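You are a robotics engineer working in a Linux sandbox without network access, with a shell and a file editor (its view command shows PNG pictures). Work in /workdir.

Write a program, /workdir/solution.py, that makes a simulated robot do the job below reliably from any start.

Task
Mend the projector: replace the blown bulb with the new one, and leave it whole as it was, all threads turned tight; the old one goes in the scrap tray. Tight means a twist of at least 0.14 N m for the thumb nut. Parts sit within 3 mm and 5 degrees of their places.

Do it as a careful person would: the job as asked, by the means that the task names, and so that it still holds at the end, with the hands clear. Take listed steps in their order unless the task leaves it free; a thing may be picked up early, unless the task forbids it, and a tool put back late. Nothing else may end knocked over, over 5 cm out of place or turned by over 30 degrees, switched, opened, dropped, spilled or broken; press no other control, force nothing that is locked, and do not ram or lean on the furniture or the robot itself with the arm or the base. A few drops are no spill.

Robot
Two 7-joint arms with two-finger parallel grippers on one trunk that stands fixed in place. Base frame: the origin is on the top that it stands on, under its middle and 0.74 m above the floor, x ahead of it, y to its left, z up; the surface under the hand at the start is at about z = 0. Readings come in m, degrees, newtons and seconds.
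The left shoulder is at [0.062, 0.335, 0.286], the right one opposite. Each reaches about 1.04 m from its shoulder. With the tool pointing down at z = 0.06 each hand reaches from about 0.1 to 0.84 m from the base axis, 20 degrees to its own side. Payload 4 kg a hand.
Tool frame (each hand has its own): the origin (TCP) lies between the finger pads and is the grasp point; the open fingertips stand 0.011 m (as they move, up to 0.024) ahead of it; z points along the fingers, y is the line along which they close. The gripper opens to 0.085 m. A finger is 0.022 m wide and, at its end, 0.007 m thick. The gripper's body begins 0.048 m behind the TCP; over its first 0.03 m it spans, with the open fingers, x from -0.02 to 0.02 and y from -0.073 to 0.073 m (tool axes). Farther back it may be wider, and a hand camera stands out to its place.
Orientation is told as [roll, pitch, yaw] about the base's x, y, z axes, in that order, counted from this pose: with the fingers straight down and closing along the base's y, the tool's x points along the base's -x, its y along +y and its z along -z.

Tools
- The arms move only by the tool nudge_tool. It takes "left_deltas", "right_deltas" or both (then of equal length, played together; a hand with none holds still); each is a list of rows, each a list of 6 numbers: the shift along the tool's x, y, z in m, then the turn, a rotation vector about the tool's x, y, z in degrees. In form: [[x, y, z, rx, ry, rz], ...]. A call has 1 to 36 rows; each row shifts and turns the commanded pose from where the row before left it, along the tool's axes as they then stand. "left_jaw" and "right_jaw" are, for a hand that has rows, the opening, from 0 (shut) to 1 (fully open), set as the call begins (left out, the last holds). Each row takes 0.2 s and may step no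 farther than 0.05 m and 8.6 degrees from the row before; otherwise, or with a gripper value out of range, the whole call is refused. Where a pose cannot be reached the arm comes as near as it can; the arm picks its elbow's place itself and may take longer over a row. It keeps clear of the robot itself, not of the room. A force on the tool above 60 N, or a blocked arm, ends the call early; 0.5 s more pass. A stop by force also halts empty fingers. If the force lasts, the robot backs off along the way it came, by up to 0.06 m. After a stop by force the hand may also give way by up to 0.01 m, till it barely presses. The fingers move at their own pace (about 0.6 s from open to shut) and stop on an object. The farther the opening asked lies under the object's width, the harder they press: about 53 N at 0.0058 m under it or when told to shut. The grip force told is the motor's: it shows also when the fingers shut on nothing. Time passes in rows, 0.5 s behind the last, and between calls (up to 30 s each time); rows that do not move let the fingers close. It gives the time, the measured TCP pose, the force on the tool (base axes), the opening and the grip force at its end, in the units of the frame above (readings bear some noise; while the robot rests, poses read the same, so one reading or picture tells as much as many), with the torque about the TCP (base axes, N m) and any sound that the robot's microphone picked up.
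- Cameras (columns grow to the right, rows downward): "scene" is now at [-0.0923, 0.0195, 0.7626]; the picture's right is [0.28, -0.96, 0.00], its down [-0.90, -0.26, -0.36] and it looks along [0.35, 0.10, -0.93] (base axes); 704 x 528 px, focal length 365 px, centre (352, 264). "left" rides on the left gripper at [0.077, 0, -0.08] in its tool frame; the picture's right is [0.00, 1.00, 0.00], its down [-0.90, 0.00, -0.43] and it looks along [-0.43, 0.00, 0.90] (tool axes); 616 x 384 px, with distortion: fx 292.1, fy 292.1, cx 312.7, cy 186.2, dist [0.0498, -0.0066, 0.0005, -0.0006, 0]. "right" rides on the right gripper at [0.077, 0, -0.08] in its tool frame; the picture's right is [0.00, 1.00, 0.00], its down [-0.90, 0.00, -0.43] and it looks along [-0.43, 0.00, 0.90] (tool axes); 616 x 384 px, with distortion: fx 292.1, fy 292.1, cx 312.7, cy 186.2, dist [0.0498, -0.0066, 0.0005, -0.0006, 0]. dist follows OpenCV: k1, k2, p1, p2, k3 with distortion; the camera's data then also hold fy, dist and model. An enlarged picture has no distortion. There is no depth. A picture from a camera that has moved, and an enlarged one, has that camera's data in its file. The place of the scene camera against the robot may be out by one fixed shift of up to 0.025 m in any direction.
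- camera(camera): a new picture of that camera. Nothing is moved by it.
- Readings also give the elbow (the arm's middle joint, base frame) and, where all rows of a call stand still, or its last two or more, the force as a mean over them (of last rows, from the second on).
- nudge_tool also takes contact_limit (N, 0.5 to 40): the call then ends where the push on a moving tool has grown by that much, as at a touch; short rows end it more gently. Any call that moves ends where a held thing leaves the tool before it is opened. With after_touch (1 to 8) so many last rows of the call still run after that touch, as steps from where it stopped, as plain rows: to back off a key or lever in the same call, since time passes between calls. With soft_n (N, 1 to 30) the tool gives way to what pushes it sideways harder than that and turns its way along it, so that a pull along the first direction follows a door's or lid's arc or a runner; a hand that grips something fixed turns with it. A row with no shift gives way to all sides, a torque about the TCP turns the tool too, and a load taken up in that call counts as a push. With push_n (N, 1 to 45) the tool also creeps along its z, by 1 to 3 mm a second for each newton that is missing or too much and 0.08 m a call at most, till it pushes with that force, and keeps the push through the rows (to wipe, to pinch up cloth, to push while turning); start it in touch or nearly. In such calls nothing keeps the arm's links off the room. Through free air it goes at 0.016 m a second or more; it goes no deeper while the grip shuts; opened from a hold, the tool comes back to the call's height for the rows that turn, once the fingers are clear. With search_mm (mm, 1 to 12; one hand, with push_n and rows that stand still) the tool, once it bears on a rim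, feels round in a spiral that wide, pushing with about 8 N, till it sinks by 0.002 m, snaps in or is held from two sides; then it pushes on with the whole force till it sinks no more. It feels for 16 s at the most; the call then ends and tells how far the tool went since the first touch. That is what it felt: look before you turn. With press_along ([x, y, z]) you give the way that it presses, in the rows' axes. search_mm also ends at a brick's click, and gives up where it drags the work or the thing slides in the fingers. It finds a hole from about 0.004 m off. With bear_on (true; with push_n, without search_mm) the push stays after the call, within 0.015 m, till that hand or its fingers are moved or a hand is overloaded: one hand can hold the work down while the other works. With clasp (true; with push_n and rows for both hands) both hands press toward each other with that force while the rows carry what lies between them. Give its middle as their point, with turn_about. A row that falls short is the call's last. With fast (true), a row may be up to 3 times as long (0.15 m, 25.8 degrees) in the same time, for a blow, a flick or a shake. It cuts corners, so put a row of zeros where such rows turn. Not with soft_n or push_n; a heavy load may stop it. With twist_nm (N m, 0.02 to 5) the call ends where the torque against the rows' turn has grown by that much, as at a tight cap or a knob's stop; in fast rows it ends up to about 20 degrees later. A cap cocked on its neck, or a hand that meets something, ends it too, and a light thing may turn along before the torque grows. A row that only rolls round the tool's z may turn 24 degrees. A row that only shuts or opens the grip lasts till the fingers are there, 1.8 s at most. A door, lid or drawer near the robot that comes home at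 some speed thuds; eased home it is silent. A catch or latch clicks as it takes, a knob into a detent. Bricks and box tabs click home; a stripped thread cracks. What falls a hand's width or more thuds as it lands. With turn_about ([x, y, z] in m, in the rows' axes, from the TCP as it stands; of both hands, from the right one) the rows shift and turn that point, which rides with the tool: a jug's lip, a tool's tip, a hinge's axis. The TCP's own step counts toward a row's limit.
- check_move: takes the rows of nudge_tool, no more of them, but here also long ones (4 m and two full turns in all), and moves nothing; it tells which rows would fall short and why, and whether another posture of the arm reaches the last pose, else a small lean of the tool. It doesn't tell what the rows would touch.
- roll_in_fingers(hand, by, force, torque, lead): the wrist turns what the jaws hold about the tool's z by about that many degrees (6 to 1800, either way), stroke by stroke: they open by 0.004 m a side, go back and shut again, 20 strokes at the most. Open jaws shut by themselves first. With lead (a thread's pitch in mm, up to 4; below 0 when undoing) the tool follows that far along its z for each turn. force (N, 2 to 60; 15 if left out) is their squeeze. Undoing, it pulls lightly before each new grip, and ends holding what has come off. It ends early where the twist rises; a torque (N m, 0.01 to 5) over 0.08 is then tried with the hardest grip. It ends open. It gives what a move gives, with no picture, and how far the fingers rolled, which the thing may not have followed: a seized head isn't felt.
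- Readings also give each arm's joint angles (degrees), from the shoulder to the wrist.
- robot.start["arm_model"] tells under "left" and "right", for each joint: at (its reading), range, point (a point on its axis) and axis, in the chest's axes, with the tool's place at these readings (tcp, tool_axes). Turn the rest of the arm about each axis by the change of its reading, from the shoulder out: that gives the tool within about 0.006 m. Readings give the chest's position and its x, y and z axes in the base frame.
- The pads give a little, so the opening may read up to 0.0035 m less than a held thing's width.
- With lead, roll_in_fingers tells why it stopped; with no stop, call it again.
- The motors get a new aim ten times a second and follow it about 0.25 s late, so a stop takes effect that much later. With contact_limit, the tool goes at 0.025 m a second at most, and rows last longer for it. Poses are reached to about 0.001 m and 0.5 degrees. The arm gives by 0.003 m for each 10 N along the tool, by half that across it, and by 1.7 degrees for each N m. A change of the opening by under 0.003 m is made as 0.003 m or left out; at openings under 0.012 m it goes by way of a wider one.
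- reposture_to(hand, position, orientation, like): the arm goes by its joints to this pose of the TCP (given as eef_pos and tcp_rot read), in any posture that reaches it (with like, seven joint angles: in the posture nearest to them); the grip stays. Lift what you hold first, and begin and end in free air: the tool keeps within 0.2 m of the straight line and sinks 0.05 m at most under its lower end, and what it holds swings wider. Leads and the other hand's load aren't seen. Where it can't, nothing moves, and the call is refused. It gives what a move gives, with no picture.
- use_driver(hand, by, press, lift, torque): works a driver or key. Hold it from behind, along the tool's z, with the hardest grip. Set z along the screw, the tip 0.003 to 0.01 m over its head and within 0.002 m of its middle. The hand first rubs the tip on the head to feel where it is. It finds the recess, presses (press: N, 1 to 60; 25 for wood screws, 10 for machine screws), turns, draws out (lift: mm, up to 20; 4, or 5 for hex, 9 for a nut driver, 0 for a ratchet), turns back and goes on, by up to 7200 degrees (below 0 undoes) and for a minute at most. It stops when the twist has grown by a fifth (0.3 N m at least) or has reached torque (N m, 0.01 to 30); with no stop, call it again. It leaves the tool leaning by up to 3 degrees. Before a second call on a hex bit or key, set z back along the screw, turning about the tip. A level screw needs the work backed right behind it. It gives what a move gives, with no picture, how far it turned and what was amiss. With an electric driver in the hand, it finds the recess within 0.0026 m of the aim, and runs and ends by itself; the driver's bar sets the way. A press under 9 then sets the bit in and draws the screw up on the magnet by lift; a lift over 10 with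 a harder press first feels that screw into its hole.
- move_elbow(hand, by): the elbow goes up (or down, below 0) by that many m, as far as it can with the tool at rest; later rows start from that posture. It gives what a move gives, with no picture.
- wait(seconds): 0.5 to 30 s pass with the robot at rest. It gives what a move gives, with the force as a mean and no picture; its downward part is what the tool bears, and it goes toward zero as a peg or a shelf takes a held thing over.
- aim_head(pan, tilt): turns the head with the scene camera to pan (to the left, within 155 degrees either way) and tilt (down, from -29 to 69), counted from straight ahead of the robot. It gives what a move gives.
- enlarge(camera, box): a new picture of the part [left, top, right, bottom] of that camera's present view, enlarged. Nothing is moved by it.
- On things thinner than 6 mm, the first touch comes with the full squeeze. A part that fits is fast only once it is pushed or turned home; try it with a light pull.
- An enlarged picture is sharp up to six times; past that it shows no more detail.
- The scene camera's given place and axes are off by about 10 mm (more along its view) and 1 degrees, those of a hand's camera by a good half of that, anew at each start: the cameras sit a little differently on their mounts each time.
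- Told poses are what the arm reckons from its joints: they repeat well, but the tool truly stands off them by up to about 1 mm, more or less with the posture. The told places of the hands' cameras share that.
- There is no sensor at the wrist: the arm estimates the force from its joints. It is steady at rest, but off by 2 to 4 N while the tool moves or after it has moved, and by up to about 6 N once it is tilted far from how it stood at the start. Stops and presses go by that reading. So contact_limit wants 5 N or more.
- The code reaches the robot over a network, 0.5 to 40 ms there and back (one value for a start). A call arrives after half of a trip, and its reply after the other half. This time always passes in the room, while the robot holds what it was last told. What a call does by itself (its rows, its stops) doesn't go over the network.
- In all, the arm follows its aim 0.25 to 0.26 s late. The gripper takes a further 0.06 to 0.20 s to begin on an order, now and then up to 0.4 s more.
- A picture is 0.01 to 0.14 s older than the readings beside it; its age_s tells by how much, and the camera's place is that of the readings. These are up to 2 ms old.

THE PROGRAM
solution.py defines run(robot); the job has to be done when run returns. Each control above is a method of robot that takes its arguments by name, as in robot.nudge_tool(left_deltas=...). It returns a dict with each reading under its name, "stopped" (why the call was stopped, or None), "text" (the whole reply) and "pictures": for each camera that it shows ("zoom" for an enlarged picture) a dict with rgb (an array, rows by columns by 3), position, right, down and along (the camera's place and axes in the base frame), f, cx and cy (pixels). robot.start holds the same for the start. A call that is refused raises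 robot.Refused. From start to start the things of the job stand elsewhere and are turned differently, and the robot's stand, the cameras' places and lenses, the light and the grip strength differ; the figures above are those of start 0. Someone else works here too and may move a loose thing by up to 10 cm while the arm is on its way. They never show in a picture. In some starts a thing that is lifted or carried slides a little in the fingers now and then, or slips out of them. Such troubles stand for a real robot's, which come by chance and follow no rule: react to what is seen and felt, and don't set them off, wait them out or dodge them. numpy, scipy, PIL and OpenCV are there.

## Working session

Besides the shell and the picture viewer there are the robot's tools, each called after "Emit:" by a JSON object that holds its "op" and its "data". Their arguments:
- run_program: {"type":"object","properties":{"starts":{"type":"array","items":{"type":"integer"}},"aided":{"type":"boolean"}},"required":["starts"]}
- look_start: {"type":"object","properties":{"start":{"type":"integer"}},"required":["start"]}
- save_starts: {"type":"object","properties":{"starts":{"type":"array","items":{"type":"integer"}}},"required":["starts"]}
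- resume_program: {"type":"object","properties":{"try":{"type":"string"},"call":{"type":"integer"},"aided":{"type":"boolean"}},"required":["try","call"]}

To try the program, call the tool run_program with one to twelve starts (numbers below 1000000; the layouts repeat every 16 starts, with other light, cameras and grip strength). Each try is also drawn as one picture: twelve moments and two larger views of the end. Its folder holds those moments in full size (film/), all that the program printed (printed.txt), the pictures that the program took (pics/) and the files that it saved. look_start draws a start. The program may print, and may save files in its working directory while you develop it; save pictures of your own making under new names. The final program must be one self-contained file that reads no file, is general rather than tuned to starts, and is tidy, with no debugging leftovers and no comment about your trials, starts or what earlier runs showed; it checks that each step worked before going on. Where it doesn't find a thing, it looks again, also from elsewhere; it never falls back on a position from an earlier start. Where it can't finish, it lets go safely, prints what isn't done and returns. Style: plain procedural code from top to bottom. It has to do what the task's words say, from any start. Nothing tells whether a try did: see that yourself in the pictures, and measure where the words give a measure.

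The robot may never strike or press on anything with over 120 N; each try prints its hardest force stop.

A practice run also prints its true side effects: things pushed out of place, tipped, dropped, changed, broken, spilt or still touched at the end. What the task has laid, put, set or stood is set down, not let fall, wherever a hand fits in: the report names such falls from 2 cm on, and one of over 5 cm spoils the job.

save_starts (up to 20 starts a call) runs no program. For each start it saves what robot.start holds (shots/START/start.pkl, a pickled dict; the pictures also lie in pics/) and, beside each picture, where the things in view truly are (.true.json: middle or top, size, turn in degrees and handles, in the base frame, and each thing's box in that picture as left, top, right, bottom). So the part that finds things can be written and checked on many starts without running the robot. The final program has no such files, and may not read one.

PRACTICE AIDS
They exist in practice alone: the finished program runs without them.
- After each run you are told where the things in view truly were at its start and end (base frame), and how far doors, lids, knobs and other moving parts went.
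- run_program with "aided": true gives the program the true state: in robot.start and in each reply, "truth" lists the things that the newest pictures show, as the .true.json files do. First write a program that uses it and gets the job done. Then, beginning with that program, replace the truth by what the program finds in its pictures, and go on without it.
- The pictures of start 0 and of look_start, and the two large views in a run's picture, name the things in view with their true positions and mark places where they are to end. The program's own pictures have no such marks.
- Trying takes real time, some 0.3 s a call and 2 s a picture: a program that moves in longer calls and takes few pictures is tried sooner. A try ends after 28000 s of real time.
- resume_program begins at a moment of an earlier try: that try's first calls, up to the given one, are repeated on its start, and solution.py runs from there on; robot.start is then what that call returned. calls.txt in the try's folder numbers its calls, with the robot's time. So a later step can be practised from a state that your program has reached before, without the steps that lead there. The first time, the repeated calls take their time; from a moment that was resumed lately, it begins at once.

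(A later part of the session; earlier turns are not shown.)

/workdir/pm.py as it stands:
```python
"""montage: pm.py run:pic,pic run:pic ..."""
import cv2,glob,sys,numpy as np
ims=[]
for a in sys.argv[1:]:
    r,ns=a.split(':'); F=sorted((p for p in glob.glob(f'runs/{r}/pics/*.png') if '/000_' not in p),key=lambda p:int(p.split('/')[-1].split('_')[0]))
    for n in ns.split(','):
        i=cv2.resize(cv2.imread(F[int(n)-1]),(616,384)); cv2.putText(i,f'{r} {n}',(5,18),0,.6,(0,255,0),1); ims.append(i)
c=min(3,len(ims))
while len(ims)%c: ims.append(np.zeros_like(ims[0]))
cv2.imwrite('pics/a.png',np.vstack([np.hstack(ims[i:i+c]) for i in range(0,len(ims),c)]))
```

```bash
cd /workdir && grep ^NUT runs/017_start5/log.txt | sed -E 's/ \| None \[\]//; s/ z 0.155[0-9]*//' | cut -c5-330; for s in 0 7 9; do echo == $s; grep ^NUT runs/017_start$s/log.txt | grep -v "open+\|undo\|tighten\|loosened\|grip" | sed -E 's/ \| None \[\]//; s/ z 0.155[0-9]*//' | cut -c5-250; done
```

```text
start      hand 65.1 nut 90.0 M [-0.19, -0.2, 0.13] F [-1.0, 0.0, 1.0] g0 w34.8
open+      hand 60.2 nut 90.0 M [-0.19, -0.02, 0.11] F [-0.0, 0.0, 1.0] g0 w34.8
open+      hand 55.2 nut 90.0 M [-0.19, -0.04, 0.11] F [-1.0, 1.0, 1.0] g0 w34.8
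open+      hand 50.3 nut 90.0 M [-0.05, 0.16, 0.0] F [0.0, 1.0, 1.0] g0 w34.8
open+      hand 45.2 nut 90.0 M [0.08, 0.07, 0.0] F [-0.0, 0.0, 0.0] g0 w34.8
open+      hand 40.2 nut 90.0 M [-0.02, -0.04, 0.01] F [-0.0, 0.0, 1.0] g0 w34.8
open+      hand 35.3 nut 90.0 M [-0.16, -0.17, 0.05] F [-1.0, 1.0, -0.0] g0 w34.8
grip       hand 65.3 nut 90.0 M [-0.13, 0.02, -0.11] F [-0.0, 1.0, 1.0] g44 w22.0
undo       hand 67.8 nut 92.0 z 0.156 M [-0.21, -0.18, -0.08] F [-0.0, 1.0, 1.0] g44 w22.0
undo       hand 71.0 nut 95.0 z 0.156 M [-0.3, -0.2, 0.15] F [-1.0, 1.0, 1.0] g44 w22.0
undo       hand 74.0 nut 98.0 z 0.156 M [-0.42, -0.11, 0.17] F [0.0, 1.0, 0.0] g44 w22.0
undo       hand 77.1 nut 101.0 z 0.156 M [-0.3, 0.16, 0.12] F [-0.0, 1.0, -0.0] g44 w22.0
undo       hand 80.1 nut 104.0 z 0.156 M [-0.34, -0.04, 0.17] F [0.0, 1.0, -0.0] g43 w22.0
undo       hand 82.9 nut 107.0 z 0.156 M [-0.29, 0.09, 0.11] F [0.0, 1.0, 1.0] g44 w22.0
undo       hand 86.0 nut 110.0 z 0.156 M [-0.24, 0.06, 0.05] F [1.0, 0.0, 1.0] g44 w22.0
undo       hand 89.0 nut 113.0 z 0.156 M [-0.3, -0.07, 0.08] F [-1.0, 1.0, 0.0] g44 w22.0
undo       hand 92.2 nut 116.0 z 0.156 M [-0.2, -0.01, 0.13] F [-0.0, 0.0, 1.0] g44 w22.0
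undo       hand 94.9 nut 119.0 z 0.156 M [-0.33, 0.13, 0.07] F [0.0, 1.0, 1.0] g44 w22.0
tighten    hand 91.9 nut 116.0 z 0.156 M [-0.38, 0.04, 0.12] F [-0.0, 1.0, 0.0] g44 w22.0
tighten    hand 89.2 nut 113.0 z 0.156 M [-0.39, 0.05, 0.1] F [-0.0, 1.0, 1.0] g44 w22.0
tighten    hand 86.2 nut 110.0 z 0.156 M [-0.42, 0.12, 0.15] F [1.0, 2.0, 0.0] g43 w22.0
tighten    hand 83.0 nut 107.0 z 0.156 M [-0.32, -0.13, 0.06] F [-1.0, 1.0, 0.0] g44 w22.0
tighten    hand 80.1 nut 104.0 z 0.156 M [-0.35, -0.22, 0.1] F [-1.0, 1.0, 0.0] g44 w22.0
tighten    hand 77.0 nut 101.0 z 0.156 M [-0.13, -0.12, 0.12] F [-1.0, -0.0, 1.0] g44 w22.0
tighten    hand 74.2 nut 98.0 z 0.156 M [-0.28, -0.14, 0.19] F [-1.0, 0.0, 1.0] g44 w22.0
tighten    hand 71.3 nut 95.0 z 0.156 M [-0.35, -0.29, 0.21] F [-0.0, 1.0, 1.0] g44 w22.0
tighten    hand 68.2 nut 92.0 z 0.156 M [-0.22, -0.38, 0.16] F [-0.0, 1.0, 1.0] g44 w22.0
tighten    hand 65.3 nut 89.0 M [0.1, 0.09, 0.25] F [-0.0, 0.0, 0.0] g44 w22.0
tighten    hand 62.4 nut 87.0 M [-0.09, 0.02, 0.27] F [-0.0, 1.0, 1.0] g44 w22.0
tighten    hand 59.5 nut 84.0 M [-0.15, -0.25, 0.35] F [-1.0, 0.0, 1.0] g44 w22.0
tighten    hand 56.7 nut 81.0 M [0.0, 0.1, 0.46] F [-1.0, 1.0, 0.0] g44 w22.0
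tighten    hand 53.9 nut 78.0 M [0.04, -0.05, 0.46] F [-3.0, 1.0, -0.0] g44 w22.0
tighten    hand 50.7 nut 78.0 M [0.02, 0.0, 0.45] F [-3.0, 1.0, 1.0] g44 w22.0
tighten    hand 47.4 nut 78.0 M [0.12, 0.28, 0.43] F [-2.0, 0.0, 1.0] g44 w22.0
waited     hand 47.0 nut 78.0 M [0.03, 0.25, 0.39] F [-3.0, 1.0, 1.0] g44 w22.0
opened     hand 65.5 nut 78.0 M [-0.18, 0.09, 0.12] F [1.0, 1.0, -1.0] g0 w30.7
loosened   hand 135.8 nut 148.0 z 0.156 M [-0.11, 0.1, 0.04] F [3.0, 0.0, 2.0] g44 w21.5
soft       hand -34.5 nut 83.0 M [-0.07, -0.02, 0.14] F [2.0, 0.0, -0.0] g17 w22.0
opened     hand 65.3 nut 83.0 M [-0.06, -0.02, 0.11] F [1.0, -0.0, -0.0] g0 w30.7
loosened   hand 135.3 nut 152.0 z 0.156 M [-0.06, 0.11, 0.05] F [-1.0, 1.0, 1.0] g44 w21.3
grip       hand 125.3 nut 152.0 z 0.156 M [-0.14, -0.08, -0.04] F [-0.0, 2.0, 2.0] g44 w22.0
tw0.15/4   hand 113.8 nut 141.0 z 0.156 M [-0.01, 0.02, 0.01] F [0.0, -0.0, 2.0] g44 w22.0 | stopped in row 5 (right hand): the torque grew by the amount asked; the commanded pose is now the measured one []
opened     hand 65.2 nut 141.0 z 0.156 M [-0.25, 0.05, 0.17] F [0.0, 1.0, 2.0] g0 w30.5
loosened   hand 135.3 nut -149.0 z 0.156 M [-0.04, 0.13, 0.11] F [1.0, -1.0, 1.0] g43 w21.3
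grip       hand 125.5 nut -149.0 z 0.156 M [-0.08, -0.09, 0.09] F [1.0, 1.0, 0.0] g45 w22.0
tw0.25/4   hand 30.3 nut 115.0 z 0.156 M [-0.1, 0.09, 0.08] F [-2.0, 3.0, 1.0] g44 w22.0
opened     hand 65.5 nut 115.0 z 0.156 M [-0.21, 0.03, 0.17] F [-1.0, 1.0, 1.0] g0 w30.7
loosened   hand 135.6 nut -175.0 z 0.156 M [-0.05, 0.0, 0.02] F [0.0, -0.0, 2.0] g44 w21.5
grip       hand 124.9 nut -175.0 z 0.156 M [-0.2, 0.11, 0.25] F [3.0, 2.0, 1.0] g44 w22.0
tw0.25/12  hand 30.3 nut 90.0 z 0.156 M [-0.14, -0.05, 0.21] F [-3.0, 0.0, 2.0] g43 w22.0
opened     hand 65.5 nut 90.0 M [-0.06, 0.04, 0.09] F [-0.0, -0.0, 0.0] g0 w30.5
loosened   hand 135.4 nut 160.0 z 0.156 M [-0.16, 0.12, 0.11] F [0.0, 3.0, 1.0] g44 w22.0
grip       hand 125.3 nut 161.0 z 0.156 M [0.03, -0.01, -0.01] F [1.0, -0.0, 1.0] g44 w22.0
tw0.35/4   hand 35.5 nut 81.0 M [-0.12, 0.03, -0.16] F [-1.0, 0.0, 1.0] g44 w21.3 | stopped in row 24 (right hand): the torque grew by the amount asked; the commanded pose is now the measured one []
opened     hand 65.1 nut 81.0 M [-0.13, 0.17, 0.13] F [1.0, 0.0, 0.0] g0 w31.2
loosened   hand 135.5 nut 151.0 z 0.156 M [-0.13, 0.0, 0.04] F [-0.0, 0.0, 3.0] g43 w21.3
roll       hand -5.2 nut 75.0 M [0.02, -0.08, 0.03] F [-1.0, -1.0, 1.0] g0 w32.0 | the twist at the wrist rose to the torque asked for ['fingers rolled: 69.0', 'strokes: 3', 'stopped: the twist at the wrist rose to the torque asked for']
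hardslip   hand 5.8 nut 68.0 M [-0.02, 0.16, 0.24] F [-3.0, 1.0, 1.0] g43 w22.0
end        hand 65.0 nut 68.0 M [-0.18, 0.1, 0.12] F [0.0, 0.0, 2.0] g0 w30.5
== 0
start      hand -47.3 nut -90.0 M [-0.07, 0.08, 0.02] F [0.0, 0.0, -1.0] g0 w34.9
waited     hand -65.3 nut -106.0 M [-0.01, -0.06, 0.28] F [-2.0, -4.0, -0.0] g52 w21.6
opened     hand -48.1 nut -106.0 M [0.15, -0.1, -0.23] F [-0.0, -2.0, -1.0] g0 w31.3
soft       hand -147.4 nut -98.0 M [-0.15, 0.1, 0.13] F [5.0, -4.0, -1.0] g24 w21.6
opened     hand -47.8 nut -98.0 M [-0.03, 0.12, -0.11] F [1.0, 0.0, -1.0] g0 w30.4
tw0.15/4   hand -82.2 nut -95.0 M [-0.23, -0.01, 0.13] F [-2.0, -15.0, -2.0] g53 w21.2
opened     hand -48.2 nut -95.0 M [0.14, 0.38, -0.2] F [-2.0, -3.0, -2.0] g2 w31.5
tw0.25/4   hand -82.3 nut -98.0 z 0.156 M [-0.36, 0.28, 0.17] F [-13.0, -11.0, -1.0] g53 w21.2
opened     hand -47.9 nut -98.0 M [0.09, -0.07, -0.07] F [-2.0, -1.0, -2.0] g1 w31.3
tw0.25/12  hand -41.7 nut -25.0 z 0.156 M [-0.02, 0.01, -0.08] F [0.0, 1.0, -0.0] g52 w21.2 | stopped in row 6 (left hand): the torque grew by the amount asked; the commanded pose is now the measured one []
opened     hand -47.4 nut -25.0 z 0.156 M [-0.06, -0.04, -0.08] F [0.0, -0.0, -1.0] g0 w30.9
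tw0.35/4   hand -82.6 nut -36.0 z 0.156 M [0.19, 0.05, -0.12] F [-1.0, 16.0, 0.0] g53 w21.2
opened     hand -47.6 nut -36.0 z 0.156 M [0.16, -0.05, -0.12] F [-0.0, -1.0, -2.0] g0 w30.9
roll       hand -118.0 nut -104.0 M [0.11, -0.06, -0.04] F [0.0, -0.0, -1.0] g0 w31.9 | the twist at the wrist rose to the torque asked for ['fingers rolled: 114.0', 'strokes: 3', 'stopped: the twist at the wrist rose to the torque asked for']
hardslip   hand -106.9 nut -113.0 M [0.03, 0.3, 0.27] F [-9.0, -0.0, 1.0] g53 w21.6
end        hand -48.3 nut -113.0 M [0.01, -0.07, -0.02] F [-7.0, -5.0, -4.0] g3 w31.3
== 7
start      hand -87.6 nut 90.0 M [0.32, 0.46, 0.05] F [0.0, -2.0, -1.0] g0 w34.4
waited     hand -105.5 nut 81.0 M [0.21, 0.47, 0.12] F [-2.0, -0.0, -2.0] g43 w21.6
opened     hand -87.4 nut 81.0 M [0.08, 0.38, -0.06] F [2.0, -0.0, -2.0] g0 w30.5
soft       hand 172.7 nut 84.0 M [0.46, 0.21, -0.08] F [1.0, -5.0, -1.0] g20 w22.1
opened     hand -87.6 nut 84.0 M [0.02, 0.11, -0.07] F [-0.0, -1.0, -2.0] g0 w31.1
tw0.15/4   hand -114.7 nut 80.0 M [0.3, 0.38, -0.24] F [2.0, -2.0, -1.0] g43 w21.3 | stopped in row 24 (left hand): the torque grew by the amount asked; the commanded pose is now the measured one []
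opened     hand -87.1 nut 80.0 M [-0.03, -0.08, -0.13] F [-0.0, -0.0, -0.0] g0 w31.1
tw0.25/4   hand -42.1 nut 134.0 z 0.156 M [0.26, 0.41, -0.05] F [1.0, -3.0, -2.0] g43 w22.1 | stopped in row 5 (left hand): the torque grew by the amount asked; the commanded pose is now the measured one []
opened     hand -87.7 nut 134.0 z 0.156 M [0.18, 0.23, -0.08] F [1.0, -2.0, -1.0] g0 w30.8
tw0.25/12  hand -122.6 nut 109.0 z 0.156 M [-0.09, 0.01, -0.21] F [-4.0, -3.0, -1.0] g43 w21.6
opened     hand -87.3 nut 109.0 z 0.156 M [0.09, 0.43, -0.09] F [2.0, -2.0, 0.0] g0 w31.1
tw0.35/4   hand -48.4 nut 164.0 z 0.156 M [0.31, 0.16, 0.1] F [-1.0, -3.0, -0.0] g43 w22.1 | stopped in row 6 (left hand): the torque grew by the amount asked; the commanded pose is now the measured one []
opened     hand -87.3 nut 164.0 z 0.156 M [0.24, 0.03, 0.0] F [0.0, -1.0, -1.0] g0 w30.8
roll       hand -178.1 nut 80.0 M [0.2, 0.01, -0.29] F [-1.0, -2.0, -1.0] g0 w32.5 | the twist at the wrist rose to the torque asked for ['fingers rolled: 115.0', 'strokes: 3', 'stopped: the twist at the wrist rose to the torque asked for']
hardslip   hand -147.4 nut 71.0 M [0.04, 0.15, -0.23] F [-1.0, 1.0, -0.0] g43 w21.6
end        hand -87.1 nut 71.0 M [0.28, 0.23, -0.3] F [1.0, -1.0, 0.0] g0 w30.5
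== 9
start      hand 60.8 nut 90.0 M [-0.1, -0.02, 0.01] F [-0.0, 1.0, -2.0] g0 w34.8
waited     hand 43.2 nut 81.0 M [-0.19, 0.0, 0.12] F [-1.0, 1.0, -1.0] g48 w21.6
opened     hand 61.1 nut 81.0 M [-0.21, -0.02, 0.11] F [0.0, 1.0, -0.0] g0 w31.2
soft       hand -39.1 nut 86.0 M [-0.09, 0.06, 0.1] F [-0.0, 1.0, 1.0] g18 w22.0
opened     hand 61.5 nut 86.0 M [-0.11, 0.03, 0.05] F [0.0, 1.0, -1.0] g0 w31.2
tw0.15/4   hand 65.4 nut 94.0 z 0.156 M [-0.16, 0.14, 0.19] F [1.0, 2.0, -1.0] g48 w22.0 | stopped in row 15 (right hand): the torque grew by the amount asked; the commanded pose is now the measured one []
opened     hand 61.4 nut 94.0 z 0.156 M [-0.07, -0.17, 0.04] F [-1.0, 0.0, -1.0] g0 w30.8
tw0.25/4   hand 31.7 nut 78.0 M [-0.22, 0.09, -0.15] F [0.0, 2.0, 1.0] g48 w21.2 | stopped in row 24 (right hand): the torque grew by the amount asked; the commanded pose is now the measured one []
opened     hand 61.0 nut 78.0 M [-0.35, 0.02, 0.05] F [0.0, 3.0, -0.0] g0 w31.2
tw0.25/12  hand 58.2 nut 80.0 M [-0.38, 0.03, -0.09] F [1.0, 1.0, -2.0] g48 w21.6 | stopped in row 6 (right hand): the torque grew by the amount asked; the commanded pose is now the measured one []
opened     hand 61.3 nut 80.0 M [-0.45, 0.03, -0.01] F [0.0, 2.0, -1.0] g0 w30.4
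tw0.35/4   hand 28.3 nut 76.0 M [-0.38, 0.06, -0.01] F [1.0, 2.0, -1.0] g47 w21.6 | stopped in row 24 (right hand): the torque grew by the amount asked; the commanded pose is now the measured one []
opened     hand 61.2 nut 76.0 M [-0.28, 0.04, 0.08] F [0.0, 1.0, 1.0] g0 w31.2
roll       hand 41.5 nut 86.0 M [-0.19, 0.08, -0.08] F [0.0, 1.0, 0.0] g0 w33.2 | the twist at the wrist rose to the torque asked for ['fingers rolled: 41.0', 'strokes: 2', 'stopped: the twist at the wrist rose to the torque asked for']
hardslip   hand 1.3 nut 70.0 M [-0.43, -0.1, -0.06] F [2.0, 2.0, 0.0] g48 w21.6
end        hand 61.5 nut 70.0 M [-0.02, -0.21, 0.1] F [-2.0, 1.0, -1.0] g0 w30.4
```

```bash
cd /workdir && grep -A1 -E "pic (3[1-5]) " runs/016_start2/log.txt | cut -c1-170; grep -A1 -E "pic (40) " runs/016_start6/log.txt | cut -c1-170; grep twist_felt runs/016_start6/log.txt | sed -E 's/.* M([-0-9.]+) .*/\1/' | tr '\n' ' '; python pm.py 016_start2:32,33,34 016_start6:39,40,41
```

```text
   pic 31 camera right stand_up>set_on_table>bring>look
      TRUE load new bulb true-mine mm [-0.5 -0.1 -1. ] yaw -69.0 tilt 0 mine yaw -80 tilt 0
--
   pic 32 camera right stand_up>set_on_table>look
!!! TROUBLE the new bulb isn't where it was
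--
   pic 33 camera right stand_up>find>viewpoints>look
      seek new bulb right None
--
   pic 34 camera left stand_up>find>viewpoints>look
      seek new bulb left [0.166 0.084 0.178]
   pic 40 camera left scrap>look
!!! TROUBLE the old bulb isn't where it was
0.15 0.09 0.00 0.10 0.14 -0.14 -0.14 -0.07 0.05 0.17 0.09 -0.11 0.18 -0.16 0.15 -0.06 0.11 0.16 0.23 0.15 0.30 0.21 0.30 0.31 0.04 0.02 -0.03 -0.02 0.13 0.13 0.17 0.19 0.05 0.19 -0.03 0.16 0.14 0.03 0.15 0.25 0.24 0.17 0.31 0.06 0.43 0.11 0.43 0.25 
```

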